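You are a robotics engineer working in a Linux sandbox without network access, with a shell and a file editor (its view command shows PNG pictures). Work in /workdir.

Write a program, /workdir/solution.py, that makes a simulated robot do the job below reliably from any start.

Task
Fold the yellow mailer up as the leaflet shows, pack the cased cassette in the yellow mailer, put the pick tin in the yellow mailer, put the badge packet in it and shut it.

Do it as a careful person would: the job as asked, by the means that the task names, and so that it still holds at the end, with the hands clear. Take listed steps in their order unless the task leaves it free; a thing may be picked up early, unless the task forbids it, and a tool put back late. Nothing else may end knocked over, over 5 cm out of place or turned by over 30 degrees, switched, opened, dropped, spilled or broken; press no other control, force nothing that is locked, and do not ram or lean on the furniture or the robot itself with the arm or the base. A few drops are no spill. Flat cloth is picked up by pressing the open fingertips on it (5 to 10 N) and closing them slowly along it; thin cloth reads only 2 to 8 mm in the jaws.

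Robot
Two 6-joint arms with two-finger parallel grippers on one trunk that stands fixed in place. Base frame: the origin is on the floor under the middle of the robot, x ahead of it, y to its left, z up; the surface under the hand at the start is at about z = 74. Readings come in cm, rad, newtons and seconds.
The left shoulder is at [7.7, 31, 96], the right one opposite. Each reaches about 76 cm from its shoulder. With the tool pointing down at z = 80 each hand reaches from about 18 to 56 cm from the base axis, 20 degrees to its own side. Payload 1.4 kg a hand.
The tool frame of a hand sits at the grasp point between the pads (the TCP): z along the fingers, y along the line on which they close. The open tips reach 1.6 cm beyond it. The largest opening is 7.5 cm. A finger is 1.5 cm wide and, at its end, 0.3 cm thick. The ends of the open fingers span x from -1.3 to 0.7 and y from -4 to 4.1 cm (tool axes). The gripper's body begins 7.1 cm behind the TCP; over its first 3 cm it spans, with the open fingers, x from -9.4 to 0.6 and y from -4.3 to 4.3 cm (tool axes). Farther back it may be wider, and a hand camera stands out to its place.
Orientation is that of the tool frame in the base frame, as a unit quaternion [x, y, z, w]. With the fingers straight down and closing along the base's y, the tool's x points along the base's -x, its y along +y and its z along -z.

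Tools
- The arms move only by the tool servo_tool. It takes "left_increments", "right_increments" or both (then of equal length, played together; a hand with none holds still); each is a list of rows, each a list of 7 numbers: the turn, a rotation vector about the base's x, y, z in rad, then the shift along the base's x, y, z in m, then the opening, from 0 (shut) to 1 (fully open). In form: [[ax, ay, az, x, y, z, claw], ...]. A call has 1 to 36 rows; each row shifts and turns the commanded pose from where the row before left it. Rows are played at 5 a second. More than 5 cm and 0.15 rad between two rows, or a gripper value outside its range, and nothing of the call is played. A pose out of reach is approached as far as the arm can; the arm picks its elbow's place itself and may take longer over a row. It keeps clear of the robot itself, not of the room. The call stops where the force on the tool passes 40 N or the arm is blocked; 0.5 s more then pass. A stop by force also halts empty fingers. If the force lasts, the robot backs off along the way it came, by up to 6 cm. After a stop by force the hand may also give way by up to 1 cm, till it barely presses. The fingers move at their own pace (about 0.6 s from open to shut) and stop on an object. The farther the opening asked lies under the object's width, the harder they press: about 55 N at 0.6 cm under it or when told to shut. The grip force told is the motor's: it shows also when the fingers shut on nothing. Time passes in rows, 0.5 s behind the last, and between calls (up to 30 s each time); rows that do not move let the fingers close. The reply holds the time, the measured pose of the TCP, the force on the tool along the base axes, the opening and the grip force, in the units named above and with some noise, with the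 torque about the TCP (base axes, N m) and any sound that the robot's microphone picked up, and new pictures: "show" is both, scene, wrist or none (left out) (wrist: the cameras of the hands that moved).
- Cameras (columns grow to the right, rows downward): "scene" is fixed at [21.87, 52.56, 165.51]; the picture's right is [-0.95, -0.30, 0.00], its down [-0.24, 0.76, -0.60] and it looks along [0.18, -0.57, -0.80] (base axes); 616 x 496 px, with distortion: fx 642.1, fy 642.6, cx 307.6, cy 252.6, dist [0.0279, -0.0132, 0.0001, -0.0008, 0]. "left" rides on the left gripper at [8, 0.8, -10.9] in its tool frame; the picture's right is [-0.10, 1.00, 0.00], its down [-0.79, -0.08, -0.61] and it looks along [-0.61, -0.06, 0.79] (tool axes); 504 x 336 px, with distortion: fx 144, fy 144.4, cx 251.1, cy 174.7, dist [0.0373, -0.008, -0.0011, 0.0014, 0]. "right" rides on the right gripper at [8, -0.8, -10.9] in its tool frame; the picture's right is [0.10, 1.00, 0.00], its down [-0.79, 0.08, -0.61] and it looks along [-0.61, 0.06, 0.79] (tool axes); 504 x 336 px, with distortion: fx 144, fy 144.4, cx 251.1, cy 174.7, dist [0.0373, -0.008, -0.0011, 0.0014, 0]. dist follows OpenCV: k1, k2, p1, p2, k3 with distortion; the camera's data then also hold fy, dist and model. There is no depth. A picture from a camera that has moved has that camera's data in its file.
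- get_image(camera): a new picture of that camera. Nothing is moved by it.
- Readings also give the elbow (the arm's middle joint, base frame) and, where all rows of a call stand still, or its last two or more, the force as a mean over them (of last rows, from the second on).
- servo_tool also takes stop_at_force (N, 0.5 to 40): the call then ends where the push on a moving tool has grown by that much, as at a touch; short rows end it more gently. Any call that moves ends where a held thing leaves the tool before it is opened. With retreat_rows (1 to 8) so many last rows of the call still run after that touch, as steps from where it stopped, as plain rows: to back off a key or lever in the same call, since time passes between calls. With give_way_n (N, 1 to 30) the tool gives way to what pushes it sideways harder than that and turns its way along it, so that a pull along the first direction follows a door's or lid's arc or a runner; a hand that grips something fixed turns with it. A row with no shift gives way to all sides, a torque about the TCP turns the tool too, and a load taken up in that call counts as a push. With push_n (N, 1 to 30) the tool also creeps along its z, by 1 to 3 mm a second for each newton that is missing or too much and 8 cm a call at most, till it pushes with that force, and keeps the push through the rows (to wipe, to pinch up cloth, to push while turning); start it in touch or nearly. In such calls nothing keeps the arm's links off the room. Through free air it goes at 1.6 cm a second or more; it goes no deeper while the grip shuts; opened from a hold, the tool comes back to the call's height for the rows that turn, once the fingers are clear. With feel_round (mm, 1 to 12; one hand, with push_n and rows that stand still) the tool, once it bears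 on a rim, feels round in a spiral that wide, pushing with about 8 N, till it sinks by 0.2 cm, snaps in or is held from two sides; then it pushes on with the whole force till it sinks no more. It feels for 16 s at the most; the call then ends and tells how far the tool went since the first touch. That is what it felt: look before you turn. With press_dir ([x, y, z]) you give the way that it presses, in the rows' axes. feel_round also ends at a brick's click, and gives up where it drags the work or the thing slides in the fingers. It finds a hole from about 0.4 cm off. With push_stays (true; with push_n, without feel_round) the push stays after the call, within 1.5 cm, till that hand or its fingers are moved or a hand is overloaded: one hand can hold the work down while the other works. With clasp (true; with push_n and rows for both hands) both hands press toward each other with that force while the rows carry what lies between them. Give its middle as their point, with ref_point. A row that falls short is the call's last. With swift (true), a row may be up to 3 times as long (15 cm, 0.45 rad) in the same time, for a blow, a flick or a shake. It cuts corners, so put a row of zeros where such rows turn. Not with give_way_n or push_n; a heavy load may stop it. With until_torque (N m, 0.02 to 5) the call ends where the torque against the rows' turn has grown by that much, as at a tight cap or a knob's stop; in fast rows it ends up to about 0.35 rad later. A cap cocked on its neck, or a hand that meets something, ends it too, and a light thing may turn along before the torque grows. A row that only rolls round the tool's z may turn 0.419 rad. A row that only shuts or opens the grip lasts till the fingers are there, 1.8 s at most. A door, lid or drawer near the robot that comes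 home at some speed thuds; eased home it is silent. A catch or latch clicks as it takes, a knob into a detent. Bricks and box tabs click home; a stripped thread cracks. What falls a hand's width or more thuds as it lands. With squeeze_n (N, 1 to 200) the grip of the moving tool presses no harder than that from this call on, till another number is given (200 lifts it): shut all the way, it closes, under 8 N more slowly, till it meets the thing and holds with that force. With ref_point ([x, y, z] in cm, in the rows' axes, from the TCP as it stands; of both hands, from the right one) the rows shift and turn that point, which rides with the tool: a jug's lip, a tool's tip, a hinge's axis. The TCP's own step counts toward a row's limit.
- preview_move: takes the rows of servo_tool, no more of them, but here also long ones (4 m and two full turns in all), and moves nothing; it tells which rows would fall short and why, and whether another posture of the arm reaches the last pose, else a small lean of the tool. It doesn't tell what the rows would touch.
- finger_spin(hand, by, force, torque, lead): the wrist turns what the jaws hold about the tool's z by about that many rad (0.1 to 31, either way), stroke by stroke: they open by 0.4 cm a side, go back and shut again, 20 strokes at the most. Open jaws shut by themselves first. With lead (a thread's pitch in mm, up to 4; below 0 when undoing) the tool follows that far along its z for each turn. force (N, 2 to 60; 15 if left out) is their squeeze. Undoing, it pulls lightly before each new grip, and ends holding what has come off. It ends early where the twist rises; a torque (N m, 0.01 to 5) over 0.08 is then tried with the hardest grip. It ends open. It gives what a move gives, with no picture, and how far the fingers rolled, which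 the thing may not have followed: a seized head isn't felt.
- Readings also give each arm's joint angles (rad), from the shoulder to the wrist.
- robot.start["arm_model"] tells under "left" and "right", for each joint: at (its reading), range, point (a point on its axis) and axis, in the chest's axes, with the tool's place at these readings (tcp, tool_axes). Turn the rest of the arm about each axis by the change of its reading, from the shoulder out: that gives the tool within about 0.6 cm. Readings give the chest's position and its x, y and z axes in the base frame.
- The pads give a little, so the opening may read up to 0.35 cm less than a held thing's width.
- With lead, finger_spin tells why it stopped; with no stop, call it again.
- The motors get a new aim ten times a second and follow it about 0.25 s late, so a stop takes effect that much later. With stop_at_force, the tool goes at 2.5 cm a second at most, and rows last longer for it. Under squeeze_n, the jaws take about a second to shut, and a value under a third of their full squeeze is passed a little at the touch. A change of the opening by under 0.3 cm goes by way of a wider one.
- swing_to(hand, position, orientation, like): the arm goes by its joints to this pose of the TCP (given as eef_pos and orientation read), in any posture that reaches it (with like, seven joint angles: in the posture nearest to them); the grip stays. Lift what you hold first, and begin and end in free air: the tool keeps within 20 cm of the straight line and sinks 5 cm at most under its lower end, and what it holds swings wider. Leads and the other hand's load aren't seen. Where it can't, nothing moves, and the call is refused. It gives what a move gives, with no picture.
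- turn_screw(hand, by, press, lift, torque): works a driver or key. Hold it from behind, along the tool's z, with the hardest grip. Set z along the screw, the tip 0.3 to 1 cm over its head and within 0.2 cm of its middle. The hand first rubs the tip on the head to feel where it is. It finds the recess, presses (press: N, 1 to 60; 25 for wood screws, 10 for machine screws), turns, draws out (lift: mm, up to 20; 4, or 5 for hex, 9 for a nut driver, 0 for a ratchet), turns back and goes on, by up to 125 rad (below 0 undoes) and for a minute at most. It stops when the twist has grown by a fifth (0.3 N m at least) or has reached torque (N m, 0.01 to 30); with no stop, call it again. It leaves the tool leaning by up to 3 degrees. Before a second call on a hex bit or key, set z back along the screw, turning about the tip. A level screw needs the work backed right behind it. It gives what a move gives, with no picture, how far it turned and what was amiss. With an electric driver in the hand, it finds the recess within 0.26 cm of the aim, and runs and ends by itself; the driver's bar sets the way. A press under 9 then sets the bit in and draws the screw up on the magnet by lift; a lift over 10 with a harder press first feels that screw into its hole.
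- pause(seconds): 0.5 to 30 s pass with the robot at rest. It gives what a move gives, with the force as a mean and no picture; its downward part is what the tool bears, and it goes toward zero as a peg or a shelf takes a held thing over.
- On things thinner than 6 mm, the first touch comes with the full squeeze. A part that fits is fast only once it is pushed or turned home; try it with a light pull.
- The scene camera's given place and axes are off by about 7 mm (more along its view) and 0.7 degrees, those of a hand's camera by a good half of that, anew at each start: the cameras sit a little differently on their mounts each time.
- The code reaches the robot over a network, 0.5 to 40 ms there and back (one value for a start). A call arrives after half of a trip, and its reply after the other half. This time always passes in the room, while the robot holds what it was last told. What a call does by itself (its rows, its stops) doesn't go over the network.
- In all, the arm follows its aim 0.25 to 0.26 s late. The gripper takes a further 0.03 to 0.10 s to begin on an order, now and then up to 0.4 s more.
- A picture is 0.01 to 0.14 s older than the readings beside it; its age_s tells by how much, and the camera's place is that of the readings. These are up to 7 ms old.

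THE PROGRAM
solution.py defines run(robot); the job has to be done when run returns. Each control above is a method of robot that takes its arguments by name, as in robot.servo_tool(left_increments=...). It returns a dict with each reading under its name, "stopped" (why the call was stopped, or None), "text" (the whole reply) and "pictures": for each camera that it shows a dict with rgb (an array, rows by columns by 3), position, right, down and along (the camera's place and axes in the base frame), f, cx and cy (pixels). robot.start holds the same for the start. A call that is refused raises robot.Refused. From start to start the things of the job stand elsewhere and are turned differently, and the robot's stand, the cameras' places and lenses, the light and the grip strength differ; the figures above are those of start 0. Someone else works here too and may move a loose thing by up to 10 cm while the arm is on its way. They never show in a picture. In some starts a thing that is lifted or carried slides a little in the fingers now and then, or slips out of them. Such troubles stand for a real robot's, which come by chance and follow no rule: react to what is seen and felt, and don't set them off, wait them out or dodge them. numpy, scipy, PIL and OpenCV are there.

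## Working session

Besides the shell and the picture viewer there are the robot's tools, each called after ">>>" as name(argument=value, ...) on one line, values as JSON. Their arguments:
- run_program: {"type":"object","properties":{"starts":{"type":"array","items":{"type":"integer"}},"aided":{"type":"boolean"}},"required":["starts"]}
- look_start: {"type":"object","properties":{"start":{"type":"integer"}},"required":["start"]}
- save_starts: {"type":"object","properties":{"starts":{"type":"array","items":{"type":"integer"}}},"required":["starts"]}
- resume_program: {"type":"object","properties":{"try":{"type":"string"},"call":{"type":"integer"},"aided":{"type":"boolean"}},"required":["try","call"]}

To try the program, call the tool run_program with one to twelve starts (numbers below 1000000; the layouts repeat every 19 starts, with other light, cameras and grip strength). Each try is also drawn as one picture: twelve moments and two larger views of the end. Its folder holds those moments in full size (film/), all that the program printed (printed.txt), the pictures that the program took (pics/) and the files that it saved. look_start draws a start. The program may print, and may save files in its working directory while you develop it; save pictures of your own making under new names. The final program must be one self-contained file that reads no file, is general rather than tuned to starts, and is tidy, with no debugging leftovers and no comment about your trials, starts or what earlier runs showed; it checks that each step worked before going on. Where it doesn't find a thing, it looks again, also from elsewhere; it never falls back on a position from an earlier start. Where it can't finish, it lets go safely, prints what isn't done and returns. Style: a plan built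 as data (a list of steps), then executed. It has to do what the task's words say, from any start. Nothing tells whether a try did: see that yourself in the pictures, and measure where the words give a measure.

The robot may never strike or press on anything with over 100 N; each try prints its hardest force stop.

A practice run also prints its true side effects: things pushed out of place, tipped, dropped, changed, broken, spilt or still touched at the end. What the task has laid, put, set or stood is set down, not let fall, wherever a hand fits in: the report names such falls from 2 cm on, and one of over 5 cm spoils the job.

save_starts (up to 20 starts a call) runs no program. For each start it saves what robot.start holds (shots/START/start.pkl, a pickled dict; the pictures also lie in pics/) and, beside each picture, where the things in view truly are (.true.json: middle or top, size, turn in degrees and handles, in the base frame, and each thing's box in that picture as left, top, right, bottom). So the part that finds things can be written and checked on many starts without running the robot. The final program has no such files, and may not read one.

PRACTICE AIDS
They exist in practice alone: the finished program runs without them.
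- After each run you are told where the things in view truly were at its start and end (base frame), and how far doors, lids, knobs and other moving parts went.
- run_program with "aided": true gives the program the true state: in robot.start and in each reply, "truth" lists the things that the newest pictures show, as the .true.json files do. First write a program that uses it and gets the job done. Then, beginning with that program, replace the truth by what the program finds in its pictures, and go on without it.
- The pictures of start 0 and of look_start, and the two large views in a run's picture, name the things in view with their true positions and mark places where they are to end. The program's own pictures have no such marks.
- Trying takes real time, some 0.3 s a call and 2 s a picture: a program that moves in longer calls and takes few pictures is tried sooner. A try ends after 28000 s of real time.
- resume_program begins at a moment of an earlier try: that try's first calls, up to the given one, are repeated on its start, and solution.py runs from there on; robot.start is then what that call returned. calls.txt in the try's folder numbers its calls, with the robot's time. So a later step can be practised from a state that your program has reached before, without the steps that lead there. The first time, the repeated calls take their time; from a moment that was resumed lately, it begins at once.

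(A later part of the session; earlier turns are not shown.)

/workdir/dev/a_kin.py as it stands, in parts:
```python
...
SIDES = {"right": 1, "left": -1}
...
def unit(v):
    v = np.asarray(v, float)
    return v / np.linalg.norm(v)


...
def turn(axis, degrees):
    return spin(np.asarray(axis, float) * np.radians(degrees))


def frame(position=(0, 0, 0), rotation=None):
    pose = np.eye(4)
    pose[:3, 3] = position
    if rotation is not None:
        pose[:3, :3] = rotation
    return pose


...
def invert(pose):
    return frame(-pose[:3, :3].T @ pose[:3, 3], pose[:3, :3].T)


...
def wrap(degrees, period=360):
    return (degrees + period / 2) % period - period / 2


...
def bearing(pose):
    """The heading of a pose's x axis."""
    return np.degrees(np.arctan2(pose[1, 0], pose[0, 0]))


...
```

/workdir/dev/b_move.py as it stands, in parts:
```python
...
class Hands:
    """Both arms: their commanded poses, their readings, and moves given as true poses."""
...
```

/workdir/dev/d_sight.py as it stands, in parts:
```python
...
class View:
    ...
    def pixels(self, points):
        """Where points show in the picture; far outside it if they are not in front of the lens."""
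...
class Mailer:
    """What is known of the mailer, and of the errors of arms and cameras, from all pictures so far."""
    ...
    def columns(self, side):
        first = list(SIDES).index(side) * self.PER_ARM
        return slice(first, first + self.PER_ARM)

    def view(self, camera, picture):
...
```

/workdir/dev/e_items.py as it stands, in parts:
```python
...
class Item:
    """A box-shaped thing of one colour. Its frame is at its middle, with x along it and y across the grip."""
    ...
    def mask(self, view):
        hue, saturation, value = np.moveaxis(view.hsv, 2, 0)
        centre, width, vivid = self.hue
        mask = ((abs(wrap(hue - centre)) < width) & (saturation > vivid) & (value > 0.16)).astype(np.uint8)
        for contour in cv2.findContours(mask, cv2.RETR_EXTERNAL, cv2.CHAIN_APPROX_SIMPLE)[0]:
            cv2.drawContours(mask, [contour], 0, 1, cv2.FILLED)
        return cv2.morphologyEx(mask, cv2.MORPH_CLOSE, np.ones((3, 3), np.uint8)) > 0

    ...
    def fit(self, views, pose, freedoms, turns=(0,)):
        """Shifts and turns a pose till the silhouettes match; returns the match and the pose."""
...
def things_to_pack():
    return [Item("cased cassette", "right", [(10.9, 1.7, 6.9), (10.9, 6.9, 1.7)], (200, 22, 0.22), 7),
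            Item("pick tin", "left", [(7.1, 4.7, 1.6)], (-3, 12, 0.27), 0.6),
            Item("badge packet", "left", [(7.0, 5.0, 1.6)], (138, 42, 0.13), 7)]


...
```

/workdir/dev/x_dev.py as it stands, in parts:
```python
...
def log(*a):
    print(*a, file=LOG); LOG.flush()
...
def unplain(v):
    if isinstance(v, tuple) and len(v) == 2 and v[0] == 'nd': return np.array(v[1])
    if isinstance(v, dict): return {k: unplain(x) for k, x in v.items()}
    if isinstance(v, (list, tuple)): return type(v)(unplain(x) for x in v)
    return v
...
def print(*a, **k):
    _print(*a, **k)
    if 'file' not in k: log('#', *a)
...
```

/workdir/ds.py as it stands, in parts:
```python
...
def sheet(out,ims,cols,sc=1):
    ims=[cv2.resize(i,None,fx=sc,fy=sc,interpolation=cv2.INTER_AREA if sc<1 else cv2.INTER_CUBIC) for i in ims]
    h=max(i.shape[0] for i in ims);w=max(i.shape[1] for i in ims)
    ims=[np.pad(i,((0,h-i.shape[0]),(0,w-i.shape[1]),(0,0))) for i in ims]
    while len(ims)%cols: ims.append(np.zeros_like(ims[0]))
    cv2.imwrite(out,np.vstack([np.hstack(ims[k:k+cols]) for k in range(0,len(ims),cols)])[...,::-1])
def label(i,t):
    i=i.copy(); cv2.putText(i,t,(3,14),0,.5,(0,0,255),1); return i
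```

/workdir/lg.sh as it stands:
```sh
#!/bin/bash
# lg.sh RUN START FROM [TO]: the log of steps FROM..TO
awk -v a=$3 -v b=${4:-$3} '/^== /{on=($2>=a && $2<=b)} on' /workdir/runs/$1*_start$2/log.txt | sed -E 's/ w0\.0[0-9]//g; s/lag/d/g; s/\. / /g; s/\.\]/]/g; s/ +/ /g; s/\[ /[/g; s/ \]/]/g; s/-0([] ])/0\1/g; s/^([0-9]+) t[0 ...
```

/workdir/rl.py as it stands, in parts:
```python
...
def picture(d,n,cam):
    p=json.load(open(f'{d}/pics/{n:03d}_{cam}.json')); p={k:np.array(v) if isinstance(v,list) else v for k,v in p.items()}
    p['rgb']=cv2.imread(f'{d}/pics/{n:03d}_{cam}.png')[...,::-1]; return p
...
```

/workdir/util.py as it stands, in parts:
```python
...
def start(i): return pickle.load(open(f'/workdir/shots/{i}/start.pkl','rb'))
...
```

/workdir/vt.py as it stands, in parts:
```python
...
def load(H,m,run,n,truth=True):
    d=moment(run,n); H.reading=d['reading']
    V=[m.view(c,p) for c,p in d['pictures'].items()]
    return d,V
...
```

```bash
cd /workdir && cat dev/x_dev.py; ./lg.sh 072 20 1 | cut -c1-220 | head -60
```

```text
import pickle, base64, sys, time, traceback
np.set_printoptions(precision=1, suppress=True, linewidth=200)
LOG = open('log.txt', 'w')
def log(*a):
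    print(*a, file=LOG); LOG.flush()
def short(n):
    return ''.join(w[0] for w in n.split()) if ' ' in n else n
def plain(v):
    if isinstance(v, np.ndarray): return ('nd', v.tolist())
    if isinstance(v, dict): return {k: plain(x) for k, x in v.items()}
    if isinstance(v, np.generic): return v.item()
    if isinstance(v, (list, tuple)): return type(v)(plain(x) for x in v)
    return v
def unplain(v):
    if isinstance(v, tuple) and len(v) == 2 and v[0] == 'nd': return np.array(v[1])
    if isinstance(v, dict): return {k: unplain(x) for k, x in v.items()}
    if isinstance(v, (list, tuple)): return type(v)(unplain(x) for x in v)
    return v
class Spy:
    def __init__(s, robot):
        s.real, s.start, s.Refused, s.calls, s.pics, s.job = robot, robot.start, robot.Refused, 0, 0, None
        s.truth, s.shown, s.t, s.lastpics, s.looks = {}, {}, 0, {}, []
        s.take(robot.start)
    def take(s, r):
        for t in r.get('truth') or []: s.truth[t['name']] = t
        s.t = r.get('time_s', s.t)
    def angles(s):
        return {k[14:].replace(' flap', ''): t['now'] for k, t in s.truth.items() if 'now' in t and k.startswith('yellow')}
    def pose(s):
        m = s.truth.get('yellow mailer')
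        return m and np.array([*m['centre'], m['yaw'], m['tilt']])
    def where(s):
        names = [f for f in traceback.extract_stack()[:-2] if f.name not in ('play', 'move', 'go', 'grip', 'pinch', 'both', 'carry_out', 'run', 'dev_run', '<module>', '<listcomp>', 'moved', 'servo_tool', 'pause') and f.filename == log.__code__.co_filename]
        return '>'.join(f'{f.name[:12]}:{f.lineno}' for f in names[-2:])
    def moved(s, r, sides):
        s.calls += 1; s.take(r); out = f'{s.calls} t{s.t:.0f} {s.where()}'
        job = s.job
        for h in sides:
            job.hands.reading = r
            tip = carry(invert(job.mailer.pose) @ job.hands.pose(h), [0, 0, 1.6])
            lag = invert(job.mailer.pose)[:3, :3] @ gap(job.hands.read_pose(h), job.hands.command[h])[:3]
            out += f" {h[0].upper()}{tip} lag{lag} F{(invert(job.mailer.pose)[:3,:3]@r[h+'_force']).round().astype(int)} w{r[h+'_gripper_width']:.2f}" + (f" g{r[h+'_grasp_force']:.0f}" if r[h+'_gripper_width']>0.5 and r[h+'_grasp_force']>1 else '')
        out = ' '.join(out.split()).replace('[ ', '[')
        A = s.angles()
        ch = {k: v for k, v in A.items() if abs(v - s.shown.get(k, 0)) > 3}; s.shown.update(ch)
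        if ch: out += ' | ' + ' '.join(f'{short(k)}={v:.0f}' for k, v in ch.items())
        p = s.pose()
        if p is not None and (abs(p - s.shown.get('M', 0)) > [0.4, 0.4, 0.4, 2, 3]).any(): s.shown['M'] = p; out += f' M{p}'
        for n in ('cased cassette', 'pick tin', 'badge packet'):
            t = s.truth.get(n)
            if t:
                p = np.array([*t['centre'], t['yaw'], t['tilt']])
                if (abs(p - s.shown.get(n, 0)) > [0.6, 0.6, 0.6, 5, 5]).any(): s.shown[n] = p; out += f' {n.split()[1]}{p}'
        for line in r['text'].splitlines():
            if 'heard' in line or 'reach' in line: out += ' !' + line.strip().replace('approached as far as the arm can: ','')[:90]
        if r['stopped']: out += ' STOP ' + str(r['stopped'])[:66]
        log(out)
        return r
    def servo_tool(s, **k):
        return s.moved(s.real.servo_tool(**k), [h for h in SIDES if h + '_increments' in k])
    def swing_to(s, **k):
        return s.moved(s.real.swing_to(**k), [k['hand']])
    def pause(s, **k):
        return s.moved(s.real.pause(**k), [])
    def get_image(s, camera):
        r = s.real.get_image(camera=camera); s.calls += 1; s.pics += 1; s.take(r)
        s.lastpics[camera] = s.pics
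        return r
def snapshot(job):
    spy = job.robot
    part = lambda o, *skip: {k: v for k, v in vars(o).items() if k not in skip}
    room = job.room and {**part(job.room), 'free': np.packbits(job.room.free).tobytes()}
    return plain(dict(call=spy.calls, truth=spy.truth, start={k: spy.start[k] for k in ('arm_model', 'chest position')},
                hands=part(job.hands, 'robot', 'arm', 'reading'), mailer=part(job.mailer, 'hands', 'outline'),
                items={n: part(i) for n, i in job.items.items()}, room=room, job=part(job, 'robot', 'hands', 'mailer', 'items', 'room')))
def restore(job, st):
    vars(job.hands).update(st['hands']); vars(job.mailer).update(st['mailer']); vars(job).update(st['job'])
    job.mailer.locked.add('base')
    for n, i in job.items.items(): vars(i).update(st['items'][n])
    if st['room']:
        job.room = Room.__new__(Room); vars(job.room).update(st['room'])
        job.room.free = np.unpackbits(np.frombuffer(st['room']['free'], np.uint8)).reshape(Room.SHAPE) > 0
    for h in SIDES: job.hands.arm[h].error = job.mailer.errors[job.mailer.columns(h)]
_track = Mailer.track
def track(self, views, doubt, ranges):
    spy = self.hands.robot
    rec = dict(pics=dict(spy.lastpics), doubt=doubt, ranges=dict(ranges), call=spy.calls, truth=dict(spy.truth),
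               reading={k: v for k, v in self.hands.reading.items() if k.startswith(('left', 'right'))},
               mailer={k: v for k, v in vars(self).items() if k not in ('hands', 'outline')})
    rec = plain(rec); rec['mailer']['locked'] = set(self.locked); t0 = time.process_time()
    ok = _track(self, views, doubt, ranges)
    spy.looks.append(rec); pickle.dump(spy.looks, open('looks.pkl', 'wb'), 2)
    f, c = self.support(views); A = spy.angles(); p = spy.pose()
    est = np.array([*self.pose[:3, 3], bearing(self.pose)])
    out = f'   LOOK{len(spy.looks)-1} pics..{spy.pics} {"ok" if ok else "FAILED"} {f/max(c,1):.2f}/{c} {time.process_time()-t0:.1f}s M{est}'
    if p is not None: out += f' err{np.r_[est[:2]-p[:2], wrap(est[3]-p[3])]}'
    out += ' ' + ' '.join(f'{short(k)}={v:.0f}' + (f'({A[k]:.0f})' if k in A else '') for k, v in self.folds.items() if k in ranges or abs(v - A.get(k, v)) > 6)
    log(out)
    return ok
Mailer.track = track
_search, _fit = Item.search, Item.fit
DEPTH = [0]
def item_note(self, kind, match, pose):
    spy = SPY[0]; t = spy.truth.get(self.name)
    est = np.array([*pose[:3, 3], bearing(pose)]) if pose is not None else None
    log(f'   {kind} {self.name} pics..{spy.pics} {match:.2f} {est} size{self.size}' + (f" err{np.r_[est[:3]-t['centre'], wrap(est[3]-t['yaw'],180)]}" if t and pose is not None else ''))
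def isearch(self, *a, **k):
    DEPTH[0] += 1; m = _search(self, *a, **k); DEPTH[0] -= 1; item_note(self, 'SEARCH', m, self.pose); return m
def ifit(self, *a, **k):
    r = _fit(self, *a, **k)
    if not DEPTH[0]: item_note(self, 'FIT', *r)
    return r
Item.search, Item.fit = isearch, ifit
SPY = []
_print = print
def print(*a, **k):
    _print(*a, **k)
    if 'file' not in k: log('#', *a)
def run(robot):
    st = STATE and unplain(pickle.loads(base64.b64decode(STATE)))
    spy = Spy(robot); SPY.append(spy)
    if st:
        spy.start.update(st['start']); spy.calls = st['call']; spy.truth = {**st['truth'], **spy.truth}
        spy.shown = spy.angles()
    job = spy.job = Job(spy); states = {}
    if st: restore(job, st)
    for index, step in enumerate(PLAN):
        if st and index < st['index']: continue
        states[index] = {**snapshot(job), 'index': index}; pickle.dump(states, open('states.pkl', 'wb'), 2)
        if index >= STOP: print('stopped before', index, 't', spy.t); return
        log(f'== {index} {step.title} call {spy.calls} t {spy.t:.0f}')
        try: ok = carry_out(job, step)
        except Exception:
            print(traceback.format_exc()[-900:]); return
        if not ok: print('FAILED at', index, step.title, 't', spy.t); return
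    print('ALL DONE t', spy.t)
== 1 make room for folding call 23 t 16
24 1217>1158 R[32.6 10.5 11.5] d[0 0.1 0] F[1 -5 -1] w4.96
 FIT cased cassette pics..19 0.55 [43.1 -31.9 77.5 4.9] size[10.9 1.7 6.9] err[-0.8 -0.8 0 -0.1]
 SEARCH cased cassette pics..21 0.80 [43.3 -32 77.5 2.1] size[10.9 1.7 6.9] err[-0.6 -0.9 0 -2.9]
28 1217>1158 R[32.5 9.5 11.2] d[-0.1 0 0.3] F[-1 2 0] w4.96
 FIT cased cassette pics..22 0.49 [43.3 -32 77.5 2.1] size[10.9 1.7 6.9] err[-0.6 -0.9 0 -2.9]
 SEARCH cased cassette pics..24 0.79 [43.3 -32 77.4 3.6] size[10.9 1.7 6.9] err[-0.6 -0.9 0 -1.4]
32 1217>1158 R[32.6 9.4 11.2] d[-0.1 0 0.3] F[0 2 -1] w4.96
 FIT cased cassette pics..25 0.50 [43.3 -32 77.4 3.6] size[10.9 1.7 6.9] err[-0.6 -0.9 0 -1.4]
 SEARCH cased cassette pics..27 0.78 [43.3 -32 77.5 -178.4] size[10.9 1.7 6.9] err[-0.6 -0.9 0 -3.4]
36 1217>1158 R[32.4 9.5 11.4] d[0 0 0.2] F[1 0 -1] w4.96
 FIT cased cassette pics..28 0.49 [43.3 -32.1 77.5 -177] size[10.9 1.7 6.9] err[-0.6 -1 0 -2]
 SEARCH cased cassette pics..30 0.79 [43.3 -32 77.5 -176.3] size[10.9 1.7 6.9] err[-0.6 -0.9 0 -1.3]
# Trouble (make room for folding): the cased cassette keeps moving.
40 1773>1762 R[32.4 9.6 11.4] d[0 0 0] F[-1 1 1] w5.95
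41 1773>1762 L[-20.5 -11.2 21.7] d[0 0 0] F[0 1 0] w7.51
42 1765>962 R[27.8 -1 16.7] d[0.2 -0.2 0.2] F[-2 4 1] w3.95 L[-12.6 -11.9 16.7] d[0 0 0.1] F[-1 0 3] w3.99
43 257>1871 R[27.9 -1.1 16.7] d[0.1 0 0.2] F[0 1 0] w3.95
44 257>1871 L[-12.6 -12 16.8] d[0 0 0] F[0 2 1] w3.99
 LOOK1 pics..33 ok 0.58/473 0.4s M[42.1 7.8 74 -104.9] err[-0.6 -0.8 0.1] 
# Not yet done: make room for folding.
48 1217>1158 R[32.4 9.3 11.8] d[0 0 -0.2] F[0 -1 1] w5.07
 FIT cased cassette pics..34 0.50 [43.2 -32 77.5 -174.1] size[10.9 1.7 6.9] err[-0.7 -0.9 0 0.9]
 SEARCH cased cassette pics..36 0.78 [43.3 -32.1 77.5 -178.4] size[10.9 1.7 6.9] err[-0.6 -1 0 -3.4]
52 1217>1158 R[32.4 9.5 11.7] d[0.1 0.1 -0.1] F[1 -2 -1] w5.07
 FIT cased cassette pics..37 0.49 [43.2 -32.1 77.5 -174.8] size[10.9 1.7 6.9] err[-0.7 -1 0 0.2]
 SEARCH cased cassette pics..39 0.79 [43.3 -32 77.5 5] size[10.9 1.7 6.9] err[-0.6 -0.9 0 0]
56 1217>1158 R[32.5 9.1 11.5] d[0 0 0.1] F[1 -1 -1] w5.07
 FIT cased cassette pics..40 0.44 [43.3 -32.1 77.5 5] size[10.9 1.7 6.9] err[-0.6 -1 0 0]
 SEARCH cased cassette pics..42 0.79 [43.4 -31.9 77.5 3.4] size[10.9 1.7 6.9] err[-0.5 -0.8 0 -1.6]
60 1217>1158 R[32.3 9.5 11.8] d[0 0 -0.1] F[0 -2 0] w5.07
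 FIT cased cassette pics..43 0.50 [43.2 -32.2 77.5 0.6] size[10.9 1.7 6.9] err[-0.7 -1.1 0 -4.4]
 SEARCH cased cassette pics..45 0.78 [43.3 -32 77.5 -175.5] size[10.9 1.7 6.9] err[-0.6 -0.9 0 -0.5]
# Trouble (make room for folding): the cased cassette keeps moving.
64 1773>1762 R[32.3 9.5 11.7] d[0 0 0.1] F[0 0 0] w6.04
65 1773>1762 L[-12.6 -12 16.7] d[0 0 0.1] F[0 0 0] w5.01
66 1765>962 R[27.9 -1.1 17] d[0 -0.1 0] F[-1 2 0] w3.93 L[-12.6 -12 16.7] d[0 0 0.1] F[0 0 -1] w4.02
67 257>1871 R[27.9 -1.1 17] d[0 -0.1 0] F[-1 2 0] w3.93
68 257>1871 L[-12.6 -12 16.7] d[0 0 0.1] F[0 -1 -1] w4.02
 LOOK2 pics..48 ok 0.58/473 0.4s M[42.1 7.8 74 -104.9] err[-0.6 -0.8 0.1] 
# Not yet done: make room for folding.
72 1217>1158 R[32.3 9.2 11.7] d[0.2 0 -0.1] F[-1 3 1] w5.02
 FIT cased cassette pics..49 0.46 [43.3 -31.9 77.5 -174.1] size[10.9 1.7 6.9] err[-0.6 -0.8 0 0.9]
 SEARCH cased cassette pics..51 0.77 [43.3 -32 77.5 2.9] size[10.9 1.7 6.9] err[-0.6 -0.9 0 -2.1]
76 1217>1158 R[32.4 9.3 11.7] d[0 0.1 -0.1] F[0 -2 -1] w5.02
 FIT cased cassette pics..52 0.50 [43.2 -32.1 77.5 4.3] size[10.9 1.7 6.9] err[-0.7 -1 0 -0.7]
 SEARCH cased cassette pics..54 0.79 [43.3 -32.1 77.4 1.4] size[10.9 1.7 6.9] err[-0.6 -1 0 -3.6]
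80 1217>1158 R[32.4 9.5 11.8] d[0 0.1 -0.1] F[1 -1 0] w5.02
 FIT cased cassette pics..55 0.51 [43.3 -32.1 77.4 5] size[10.9 1.7 6.9] err[-0.6 -1 0 0]
 SEARCH cased cassette pics..57 0.78 [43.3 -32.1 77.5 4.3] size[10.9 1.7 6.9] err[-0.6 -1 0 -0.7]
84 1217>1158 R[32.6 9.2 11.4] d[0 0 0.2] F[-1 1 0] w5.02
 FIT cased cassette pics..58 0.48 [43.3 -32.1 77.5 2.1] size[10.9 1.7 6.9] err[-0.6 -1 0 -2.9]
 SEARCH cased cassette pics..60 0.79 [43.3 -32 77.5 2] size[10.9 1.7 6.9] err[-0.6 -0.9 0 -3]
# Trouble (make room for folding): the cased cassette keeps moving.
88 1773>1762 R[32.6 9.2 11.5] d[0 0 0] F[0 -1 -1] w6.01
89 1773>1762 L[-12.6 -12 16.7] d[0 0 0] F[0 -1 0] w5.00
90 1765>962 R[27.8 -1.2 17.1] d[0.1 0 0] F[-2 1 1] w3.98 L[-12.7 -12 16.7] d[0.1 0 0.1] F[0 -3 -3] w3.99
91 257>1871 R[27.9 -1.1 17.1] d[0.1 -0.1 -0.1] F[0 1 0] w3.98
92 257>1871 L[-12.6 -12 16.7] d[0 0 0.1] F[1 0 -1] w3.99
 LOOK3 pics..63 ok 0.58/473 0.4s M[42.1 7.8 74 -104.9] err[-0.6 -0.8 0.1] 
```

```bash
cd /workdir && ls runs/072_start20/pics | sed -n 15,30p; cat rl.py; cat ds.py | head -40
```

```text
006_right.json
006_right.png
007_left.json
007_left.png
009_scene.json
009_scene.png
010_right.json
010_right.png
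011_left.json
011_left.png
013_scene.json
013_scene.png
014_right.json
014_right.png
015_left.json
015_left.png
# replay a look of a run offline: rl.py RUN START LOOK...
import sys,pickle,glob,json
for f in sorted(glob.glob('/workdir/dev/[a-i]_*.py')): exec(open(f).read())
from ds import sheet,label
np.set_printoptions(precision=1,suppress=True,linewidth=200)
src=open('/workdir/dev/x_dev.py').read(); exec(src[src.index('def short'):src.index('class Spy')])
def picture(d,n,cam):
    p=json.load(open(f'{d}/pics/{n:03d}_{cam}.json')); p={k:np.array(v) if isinstance(v,list) else v for k,v in p.items()}
    p['rgb']=cv2.imread(f'{d}/pics/{n:03d}_{cam}.png')[...,::-1]; return p
def draw(m,v,mask=False):
    im=np.clip(v.rgb,0,255).astype(np.uint8).copy()
    if mask: im[v.layers[...,2]<400]=(im[v.layers[...,2]<400]*0.7+np.array([60,0,60])).astype(np.uint8)
    o,p,a,free=m.outline.edges(m.panel_poses(),v.eye); sh=edge_profiles(v,p,a,free,0.3)[3]
    for q,f in zip(v.pixels(p)[sh],free[sh]): cv2.circle(im,(int(q[0]*8),int(q[1]*8)),8,(0,0,255) if f else (255,0,0),-1,cv2.LINE_AA,3)
    return im
def replay(run,start,k):
    d=glob.glob(f'/workdir/runs/{run}*_start{start}')[0]; L=unplain(pickle.load(open(d+'/looks.pkl','rb'))[k])
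    st=unplain(next(iter(pickle.load(open(d+'/states.pkl','rb')).values())))
    class R: start={**L['reading'],**st['start']}
    H=Hands(R); m=Mailer(H); vars(m).update(L['mailer']); m.locked.add('base')
    for h in SIDES: H.arm[h].error=m.errors[m.columns(h)]
    off=len(glob.glob(d+'/pics/*_*.png'))
    calls=open(d+'/calls.txt').read().splitlines(); total=sum('get_image' in c for c in calls[st['call']:])
    files=sorted(int(f.split('/')[-1].split('_')[0]) for f in glob.glob(d+'/pics/*.png'))
    V=[m.view(c,picture(d,files[n-1-total],c)) for c,n in L['pics'].items()]
    A={k[14:].replace(' flap',''):t['now'] for k,t in L['truth'].items() if 'now' in t and k.startswith('yellow')}
    return m,V,L,A
if __name__=='__main__':
    ims=[]
    for k in map(int,sys.argv[3:]):
        m,V,L,A=replay(sys.argv[1],sys.argv[2],k); ok=m.track(V,L['doubt'],L['ranges']); f,c=m.support(V); t=L['truth'].get('yellow mailer')
        print(k,ok,f'{f/c:.2f}',m.pose[:3,3],round(bearing(m.pose)),t and (t['centre'],t['yaw'],t['tilt']),' '.join(f'{short(n)}={v:.0f}({A.get(n,0):.0f})' for n,v in m.folds.items() if n in L['ranges'] or abs(v-A.get(n,v))>5 or (n=='base' and v>2)))
        ims+=[label(draw(m,v),str(k)) for v in V]
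    sheet('/workdir/v.png',ims,3)
import pickle,glob,cv2,numpy as np
def moment(run,n):
    m=pickle.load(open(glob.glob(f'/workdir/runs/{run}*/m{n:03d}.pkl')[0],'rb'))
    for p in m['pictures'].values(): p['rgb']=cv2.imdecode(p['rgb'],1)
    return m
def sheet(out,ims,cols,sc=1):
    ims=[cv2.resize(i,None,fx=sc,fy=sc,interpolation=cv2.INTER_AREA if sc<1 else cv2.INTER_CUBIC) for i in ims]
    h=max(i.shape[0] for i in ims);w=max(i.shape[1] for i in ims)
    ims=[np.pad(i,((0,h-i.shape[0]),(0,w-i.shape[1]),(0,0))) for i in ims]
    while len(ims)%cols: ims.append(np.zeros_like(ims[0]))
    cv2.imwrite(out,np.vstack([np.hstack(ims[k:k+cols]) for k in range(0,len(ims),cols)])[...,::-1])
def label(i,t):
    i=i.copy(); cv2.putText(i,t,(3,14),0,.5,(0,0,255),1); return i
```

```bash
cd /workdir && ls runs/072_start20/pics/*.png | sed -n 20,28p; ./lg.sh 072 21 5 | grep -E "FIT|SEARCH" | head -8; ./lg.sh 072 21 1 | grep -E "FIT|SEARCH"; ./lg.sh 072 29 1 5| grep -E "FIT|SEARCH"; ls runs/072_start21/pics/*.png | wc -l
```

```text
runs/072_start20/pics/022_right.png
runs/072_start20/pics/023_left.png
runs/072_start20/pics/026_right.png
runs/072_start20/pics/027_scene.png
runs/072_start20/pics/028_right.png
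runs/072_start20/pics/030_right.png
runs/072_start20/pics/031_scene.png
runs/072_start20/pics/032_right.png
runs/072_start20/pics/034_right.png
 FIT cased cassette pics..52 0.37 [38.9 -40 77.5 -0.9] size[10.9 1.7 6.9] err[2 0 0 -1.9]
 SEARCH cased cassette pics..54 0.57 [36.9 -40.2 77.5 -3.6] size[10.9 1.7 6.9] err[0 -0.2 0 -4.6]
 FIT cased cassette pics..55 0.40 [38.1 -40.3 77.5 -3.6] size[10.9 1.7 6.9] err[1.2 -0.3 0 -4.6]
 SEARCH cased cassette pics..57 0.61 [37 -40.1 77.5 -0.7] size[10.9 1.7 6.9] err[0.1 -0.1 0 -1.7]
 FIT cased cassette pics..58 0.35 [40.9 -40.1 77.5 -3.6] size[10.9 1.7 6.9] err[4 -0.1 0 -4.6]
 SEARCH cased cassette pics..60 0.57 [36.9 -40.1 77.5 -0.7] size[10.9 1.7 6.9] err[0 -0.1 0 -1.7]
 FIT cased cassette pics..61 0.35 [40.8 -40.1 77.5 -3.6] size[10.9 1.7 6.9] err[3.9 -0.1 0 -4.6]
 SEARCH cased cassette pics..63 0.55 [36.9 -40.1 77.5 -0.9] size[10.9 1.7 6.9] err[0 -0.1 0 -1.9]
 FIT cased cassette pics..19 0.62 [56.6 -41.4 77.5 8.3] size[10.9 1.7 6.9] err[0.2 -0.2 0 -0.7]
 SEARCH cased cassette pics..21 0.74 [36.9 -40 77.5 -0.2] size[10.9 1.7 6.9] err[0 0 0 -1.2]
 FIT pick tin pics..22 0.87 [47.3 20.5 74.8 128.6] size[7.1 4.7 1.6] err[0.3 -0.1 0 -1.4]
 SEARCH pick tin pics..24 0.84 [59.2 20.7 74.8 117.3] size[7.1 4.7 1.6] err[0 -0.4 0 -3.7]
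 FIT cased cassette pics..19 0.63 [43.6 -29.8 77.5 -5.2] size[10.9 1.7 6.9] err[-0.1 -0.2 0 -2.2]
 SEARCH cased cassette pics..21 0.82 [33 -28 77.5 -2.3] size[10.9 1.7 6.9] err[0.2 0.3 0 -3.3]
 FIT pick tin pics..22 0.89 [49.6 34.6 74.8 -52.3] size[7.1 4.7 1.6] err[-0.1 -0.3 0 -2.3]
 SEARCH pick tin pics..24 0.88 [50.8 34.3 74.8 -18.6] size[7.1 4.7 1.6] err[0 -0.3 0 0.4]
 FIT badge packet pics..25 0.89 [33.8 32.7 74.8 49.4] size[7 5 1.6] err[-0.3 -0.1 0 -0.6]
 FIT badge packet pics..29 0.90 [29.3 33.7 74.8 49.4] size[7 5 1.6] err[-0.3 -0.1 0 3.4]
 FIT badge packet pics..30 0.88 [29.2 33.7 74.8 45.1] size[7 5 1.6] err[-0.4 -0.1 0 -0.9]
 SEARCH badge packet pics..32 0.92 [29.6 36.2 74.8 99.9] size[7 5 1.6] err[-0.2 -0.2 0 -0.1]
 FIT cased cassette pics..78 0.67 [32.2 -28.9 77.5 -0.2] size[10.9 1.7 6.9] err[-0.6 -0.6 0 -1.2]
 SEARCH cased cassette pics..80 0.86 [47.5 -27.4 77.5 20.1] size[10.9 1.7 6.9] err[-0.7 -0.5 0 0.1]
116
```

```bash
cd /workdir && cat > t20.py <<'E'
import sys,glob,json
from rl import *
ims=[]
for d,n in [('072_start20',26),('072_start20',28),('072_start21',None)]:
    if n is None:
        fs=sorted(glob.glob(f'runs/{d}/pics/*_right.png')); ns=[int(f.split('/')[-1][:3]) for f in fs[-8:-6]]
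    else: ns=[n]
    for n in ns:
        rgb=cv2.imread(f'runs/{d}/pics/{n:03d}_right.png')[...,::-1]
        ims.append(label(cv2.resize(rgb[60:290,130:380],None,fx=2.4,fy=2.4),f'{d} {n}'))
sheet('v.png',ims,2)
E
python3 t20.py
```

```text
(no output)
```

View /workdir/v.png

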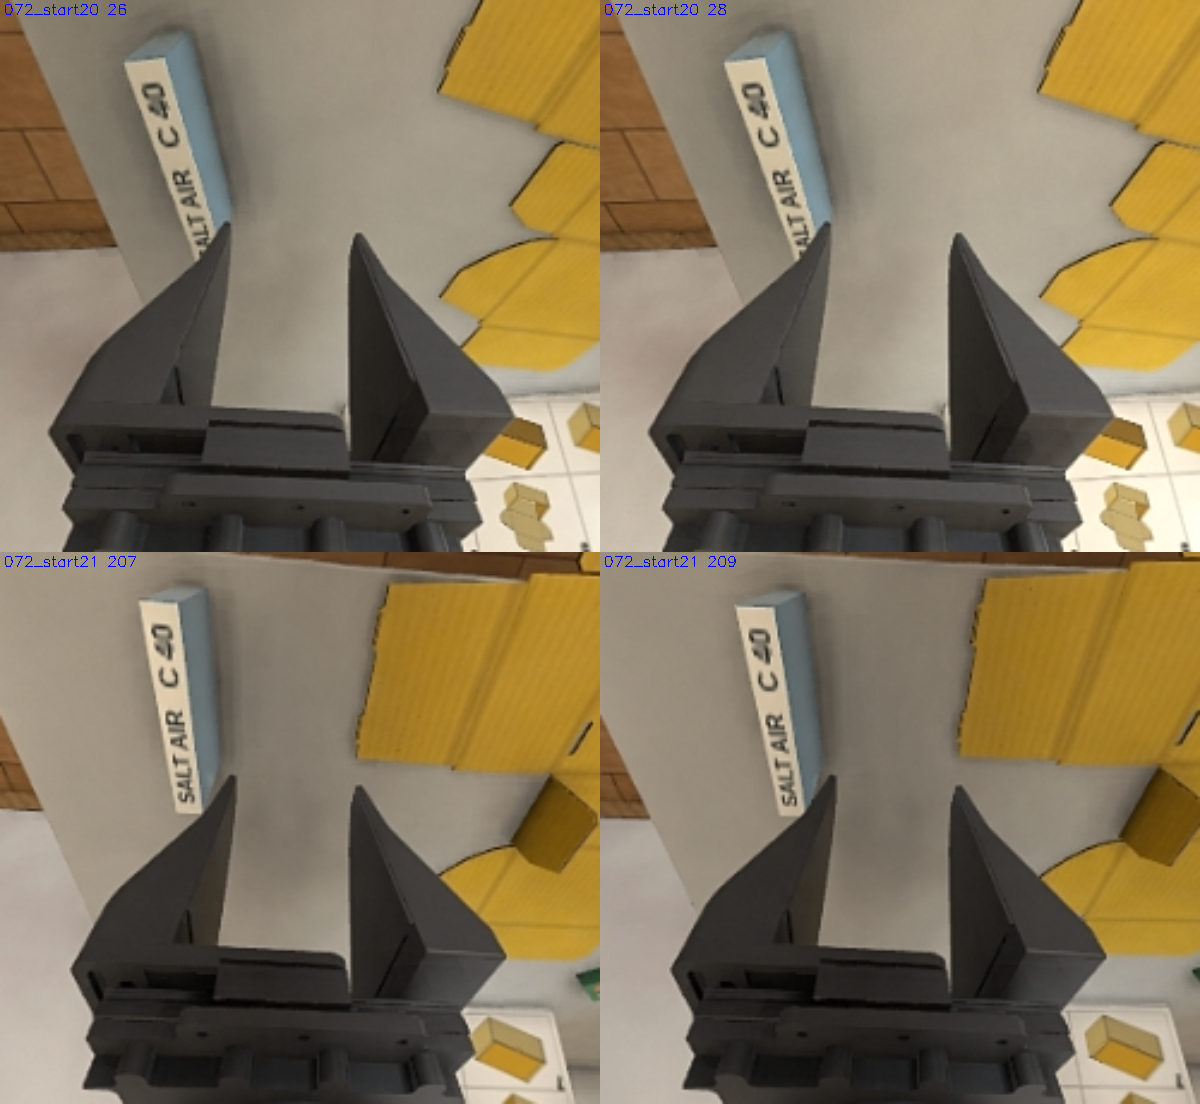

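```bash
cd /workdir && cat > t21.py <<'E'
import sys,glob,json,re
from rl import *
def cases():
    for d in sorted(glob.glob('runs/07[012]_start*')):
        S=pickle.load(open(d+'/states.pkl','rb')); 
        calls=open(d+'/calls.txt').read().splitlines(); st0=unplain(next(iter(S.values())))
        total=sum('get_image' in c for c in calls[st0['call']:])
        files=sorted(int(f.split('/')[-1].split('_')[0]) for f in glob.glob(d+'/pics/*.png'))
        step=0; n_in=0
        for l in open(d+'/log.txt'):
            if l.startswith('=='): step=int(l.split()[1]); n_in=0
            m=re.match(r'\s+FIT cased cassette pics\.\.(\d+) ([\d.]+) \[(.*?)\] size\[(.*?)\] err\[(.*?)\]',l)
            if m and n_in<2 and step in S:
                n_in+=1
                est=np.array(m[3].split(),float); err=np.array(m[5].split(),float)
                yield d,unplain(S[step]),files[int(m[1])-1-total],est-err,np.array(m[4].split(),float),float(m[2])
def view_of(d,st,n,cam,width=5):
    p=picture(d,n,cam)
    class R: start={**st['start'],**{f'{s}_eef_pos':st['hands']['command'][s][:3,3] for s in SIDES},**{f'{s}_orientation':Rotation.from_matrix(st['hands']['command'][s][:3,:3]).as_quat() for s in SIDES},'left_gripper_width':4,'right_gripper_width':width}
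    if cam in SIDES:
        sg=SIDES[cam]; r=unit([0.10*sg,1,0]); a=unit([-0.61,0.06*sg,0.79]); dn=np.cross(a,r)
        mount=frame((8,-0.8*sg,-10.9),np.c_[r,dn,np.cross(r,dn)])
        T=frame(p['position'],np.c_[p['right'],p['down'],p['along']])@invert(mount)
        R.start[f'{cam}_eef_pos']=T[:3,3]; R.start[f'{cam}_orientation']=Rotation.from_matrix(T[:3,:3]).as_quat()
    H=Hands(R); m=Mailer(H); vars(m).update(st['mailer'])
    for h in SIDES: H.arm[h].error=m.errors[m.columns(h)]
    return m.view(cam,p)
if __name__=='__main__':
    ims=[]
    for d,st,n,truth,size,old in cases():
        try: v=view_of(d,st,n,'right')
        except FileNotFoundError: print('nofile',d,n); continue
        it=things_to_pack()[0]; it.size=size
        pose=frame(truth[:3],turn(Z,truth[3]))
        match,p=it.fit([v],pose@frame((0.7,0.5,0)),Item.SLIDING)
        print(d[5:],n,old,f'{match:.2f}',p[:2,3]-truth[:2],round(wrap(bearing(p)-truth[3],180),1),size)
        c=v.pixels(truth[:3]).astype(int); x0,y0=np.clip(c-[60,70],0,[380,190])
        im=np.clip(v.rgb,0,255).astype(np.uint8); mk=it.mask(v); im2=im.copy(); im2[mk]=im2[mk]*0.5+[127,0,0]
        ims.append(label(np.hstack([i[y0:y0+140,x0:x0+120] for i in (im,im2)]),f'{d[5:8]} {d[14:]} {match:.2f}'))
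    sheet('v.png',ims,5)
E
python3 t21.py
```

```text
070_start19 356 0.87 0.88 [0.3 0.2] -2.9 [10.9  6.9  1.7]
070_start19 373 0.88 0.88 [0.2 0.2] -1.4 [10.9  6.9  1.7]
070_start21 353 0.86 0.90 [-0.1 -0.3] 0.0 [10.9  6.9  1.7]
070_start21 370 0.85 0.86 [-0.2 -0.3] -2.1 [10.9  6.9  1.7]
071_start20 26 0.08 0.00 [0.7 0.6] 0.0 [10.9  1.7  6.9]
071_start20 30 0.06 0.00 [0.7 0.6] 0.0 [10.9  1.7  6.9]
071_start21 26 0.36 0.32 [-0.2 -0. ] 0.7 [10.9  1.7  6.9]
071_start21 30 0.32 0.32 [-0.  -0.3] 0.0 [10.9  1.7  6.9]
071_start29 26 0.0 0.00 [0.7 0.5] 0.0 [10.9  1.7  6.9]
071_start29 34 0.0 0.00 [0.7 0.5] 0.0 [10.9  1.7  6.9]
072_start20 26 0.55 0.56 [-1.7 -0.9] -0.7 [10.9  1.7  6.9]
072_start20 30 0.49 0.48 [-0.6 -0.8] 0.0 [10.9  1.7  6.9]
072_start21 26 0.62 0.70 [0. 0.] 0.0 [10.9  1.7  6.9]
072_start21 130 0.37 0.29 [ 1.7 -0.5] -5.0 [10.9  1.7  6.9]
072_start21 134 0.4 0.41 [ 0.8 -0.1] 0.0 [10.9  1.7  6.9]
072_start29 26 0.63 0.59 [ 0.2 -0.5] -2.9 [10.9  1.7  6.9]
072_start29 209 0.67 0.68 [-0.7 -0.5] 0.0 [10.9  1.7  6.9]
```

View /workdir/v.png

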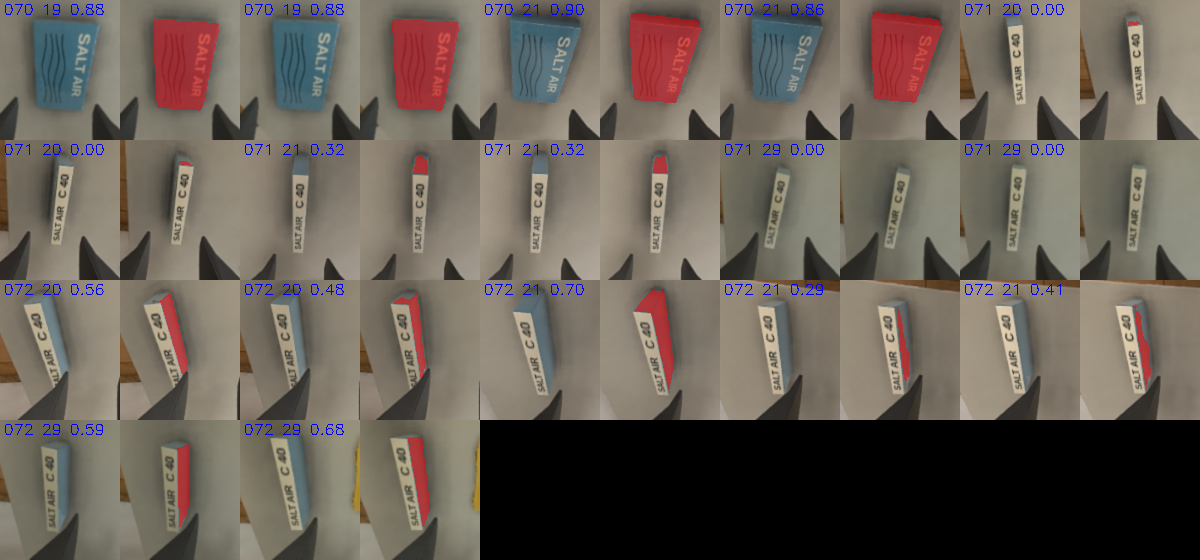

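```bash
cd /workdir && ./lg.sh 072 29 4 | cut -c1-200 | head -50; cat runs/072_start29/printed.txt | head -30; ./lg.sh 072 29 14 | cut -c1-220 | head -20
```

```text
== 4 fold the right back ear call 141 t 173
142 1275 R[15.3 9.5 13.4] d[0.1 0 0] F[0 -1 0] w3.75 L[-8.2 2 12] d[0.2 0.1 0] F[1 0 -1] w3.98
143 1276>930 L[-3.4 9.6 1.9] d[-0.1 0 -0.4] F[-1 -2 2] w3.98
144 1276>931 L[-3.5 9.7 0] d[0 -0.2 -3.5] F[-4 -6 17] w3.97
145 1277 R[15.4 9.6 6.1] d[0.1 -0.1 -0.2] F[-1 -4 3] w3.75
 LOOK11 pics..62 ok 0.80/371 0.4s M[31.1 4.1 74 -88.3] err[-0.6 -0.6 -0.3] rbe=1(0)
149 1281 R[14.9 9.6 2.4] d[-0.1 -0.1 -1] F[3 -4 7] w3.73
150 1282 R[13.1 10.5 2.4] d[-1.6 -0.9 -0.9] F[7 -6 8] w3.75
151 1285 R[12.2 10.5 4.4] d[-2.1 -0.9 1.2] F[8 -1 0] w3.81 g2 | rbe=22
152 1286 R[15.4 9.4 5.9] d[0.1 0.1 0] F[-1 -2 -1] w3.77 | rbe=6
 LOOK12 pics..65 ok 0.81/377 0.4s M[31.1 4.1 74 -88.3] err[-0.6 -0.6 -0.3] rbe=7(6)
156 1281 R[14.9 9.6 2.5] d[-0.1 0 -1.1] F[2 -4 6] w3.73
157 1282 R[12.4 10.5 2.5] d[-0.9 -0.9 -1] F[4 2 0] w3.81
158 1285 R[10.6 9.5 4.6] d[-0.5 0.1 1] F[0 -1 -4] w3.77 | rbe=38
159 1286 R[15.4 9.4 5.9] d[0.1 0.1 0] F[-2 -6 3] w3.76 | rbe=14
 LOOK13 pics..68 ok 0.79/394 0.4s M[31.1 4.1 74 -88.4] err[-0.6 -0.6 -0.4] rbe=16(14)
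163 1281 R[14.8 9.5 2.5] d[-0.1 0 -1.1] F[3 0 6] w3.71
164 1282 R[13 10.3 2.7] d[-1.5 -0.7 -1.2] F[-1 0 1] w3.77 STOP stopped in row 7 (right hand): the force on the tool passed its li
# Trouble (fold the right back ear): the arms stopped in row 7 (right hand): the force on the tool passed its limit at 40 N (the readings are from after the stop); the commanded pose is now the measur
165 1773>1762 R[12.9 10.3 3] d[0.1 0 -0.3] F[0 -1 1] w4.75
166 1773>1764 R[16.4 10 4] d[0.2 0.3 0.5] F[-1 -1 -1] w4.75
167 1773>1762 L[-3.4 9.7 0.5] d[-0.2 -0.3 0] F[0 1 1] w4.99
168 1773>1764 L[-3.5 9 3.8] d[-0.1 -0.2 0.6] F[0 0 -2] w4.99
169 1765>962 R[21 2.4 17] d[0 -0.2 0.3] F[0 2 1] w4.05 L[-20.8 3.7 16.5] d[-0.2 -0.3 0.4] F[0 -3 -2] w3.99
170 257>1871 R[21.1 2.3 17] d[0 0 0.3] F[0 -1 -1] w4.05
171 257>1871 L[-20.8 3.4 16.7] d[-0.1 0 0.2] F[-1 -5 -1] w3.99
 LOOK14 pics..71 ok 0.94/474 0.8s M[31.1 4.1 74.1 -88.4] err[-0.6 -0.6 -0.4] rbe=15(14)
# Not yet done: fold the right back ear.
175 1275 R[15.4 9.5 13.5] d[-0.1 0.1 -0.1] F[0 -2 0] w3.73 L[-8.2 1.7 11.9] d[0.2 0.3 0.1] F[-1 -1 -1] w3.99
176 1276>930 L[-3.5 9.5 1.8] d[0 0 -0.3] F[-3 -5 1] w3.99
177 1276>931 L[-3.4 9.6 0] d[-0.1 -0.1 -3.5] F[-4 -6 17] w3.96
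178 1277 R[15.5 9.6 6.2] d[0 -0.1 -0.3] F[-1 -3 3] w3.73
 LOOK15 pics..74 ok 0.80/397 0.4s M[31.1 4.1 73.9 -88.4] err[-0.6 -0.6 -0.4] rbe=16(14)
182 1281 R[14.9 9.5 2.5] d[-0.2 0.1 -1.1] F[1 -4 6] w3.70
183 1282 R[12.3 10.5 2.5] d[-0.7 -0.9 -1.1] F[3 6 -2] w3.73
184 1290 R[4.2 9.7 2.9] d[-0.4 -0.1 -1.5] F[4 -2 7] w3.72 | rbe=172
185 1291 R[6.6 9.3 9.4] d[0.1 0.2 0.4] F[-1 0 -4] w3.73 | rbe=91
186 1292>898 L[-3.7 9.1 4.1] d[0.2 0.4 0.3] F[0 0 -3] w3.99
187 1293 R[14.1 9.3 13.9] d[0.1 0.3 0.3] F[-1 -4 -3] w3.73 L[-13.5 5.6 11.3] d[0 -0.1 0.2] F[3 5 0] w3.99
 LOOK16 pics..77 ok 0.95/487 0.5s M[31.1 4.2 74.1 -88.3] err[-0.6 -0.5 -0.3] rbe=91(90)
Trouble (make room for folding): the left fingers read 0.0 cm.
Not yet done: make room for folding.
Not yet done: square the blank up.
Trouble (fold the right back ear): the arms stopped in row 7 (right hand): the force on the tool passed its limit at 40 N (the readings are from after the stop); the commanded pose is now the measured one.
Not yet done: fold the right back ear.
Not yet done: bend the back wall further.
Not yet done: raise the back wall halfway.
Trouble (roll the right wall in): the arms fell short with the left hand.
Not yet done: roll the right wall in.
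Trouble (roll the right wall in): the arms fell short with the left hand.
Not yet done: roll the right wall in.
Trouble (roll the right wall in): the arms fell short with the left hand.
Not yet done: roll the right wall in.
Trouble (roll the right wall in): the arms fell short with the left hand.
Not yet done: roll the right wall in.
FAILED at 14 roll the right wall in t 568.4
== 14 roll the right wall in call 394 t 530
395 1574>1480 L[-9 -2.3 11.2] d[0 4.8 -7] F[0 -1 2] w3.21 !left hand out of reach, row 9 (row 9: the arm would meet the robot's body; short by 0.5 cm
# Trouble (roll the right wall in): the arms fell short with the left hand.
396 1773>1762 R[19.9 -2.6 17.4] d[0 0 -0.1] F[0 -1 0] w5.03
397 1773>1762 L[-9.1 -2.3 11.1] d[0 0 0] F[1 1 1] w4.22
398 1765>962 R[19.9 -2.6 17.5] d[0 0 -0.3] F[0 1 2] w3.97 L[-22.1 -0.2 17] d[0.1 0 0.2] F[0 0 -3] w4.01
399 257>1871 R[20 -2.7 17.2] d[0 0.1 0] F[-3 3 2] w3.97
400 257>1871 L[-22.1 -0.2 17.1] d[0.1 0 0.1] F[0 -3 -3] w4.01
 LOOK40 pics..152 ok 0.79/755 0.8s M[35.4 3.1 73.8 -86.6] err[-0.7 -0.6 0.4] row=2(0) rwt=50(0) riw=102(0)
# Not yet done: roll the right wall in.
404 1574>1480 L[-8.8 -2.5 11.4] d[-0.2 5 -7.2] F[-1 1 1] w3.19 !left hand out of reach, row 9 (row 9: the arm would meet the robot's body; short by 1.0 cm
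# Trouble (roll the right wall in): the arms fell short with the left hand.
405 1773>1762 R[20 -2.7 17.3] d[0 0 0] F[-1 1 0] w4.97
406 1773>1762 L[-8.9 -2.5 11.3] d[0 0 0.1] F[-1 -1 0] w4.19
407 1765>962 R[19.9 -2.5 17.3] d[0.1 0 0] F[-1 1 0] w3.98 L[-22.1 0 17] d[0.1 -0.1 0.2] F[1 -2 -1] w4.00
408 257>1871 R[19.9 -2.5 17.3] d[0.1 0 0] F[0 1 0] w3.98
409 257>1871 L[-22.1 -0.1 17.1] d[0.1 0 0.1] F[0 -1 -1] w4.00
 LOOK41 pics..155 ok 0.78/755 0.9s M[35.4 3.1 73.8 -86.7] err[-0.7 -0.6 0.3] row=4(0) rwt=49(0) riw=98(0)
# Not yet done: roll the right wall in.
413 1574>1480 L[-8.9 -2.3 11.3] d[-0.1 4.8 -7.2] F[0 -1 2] w3.28 !left hand out of reach, row 9 (row 9: the arm would meet the robot's body; short by 0.8 cm
```

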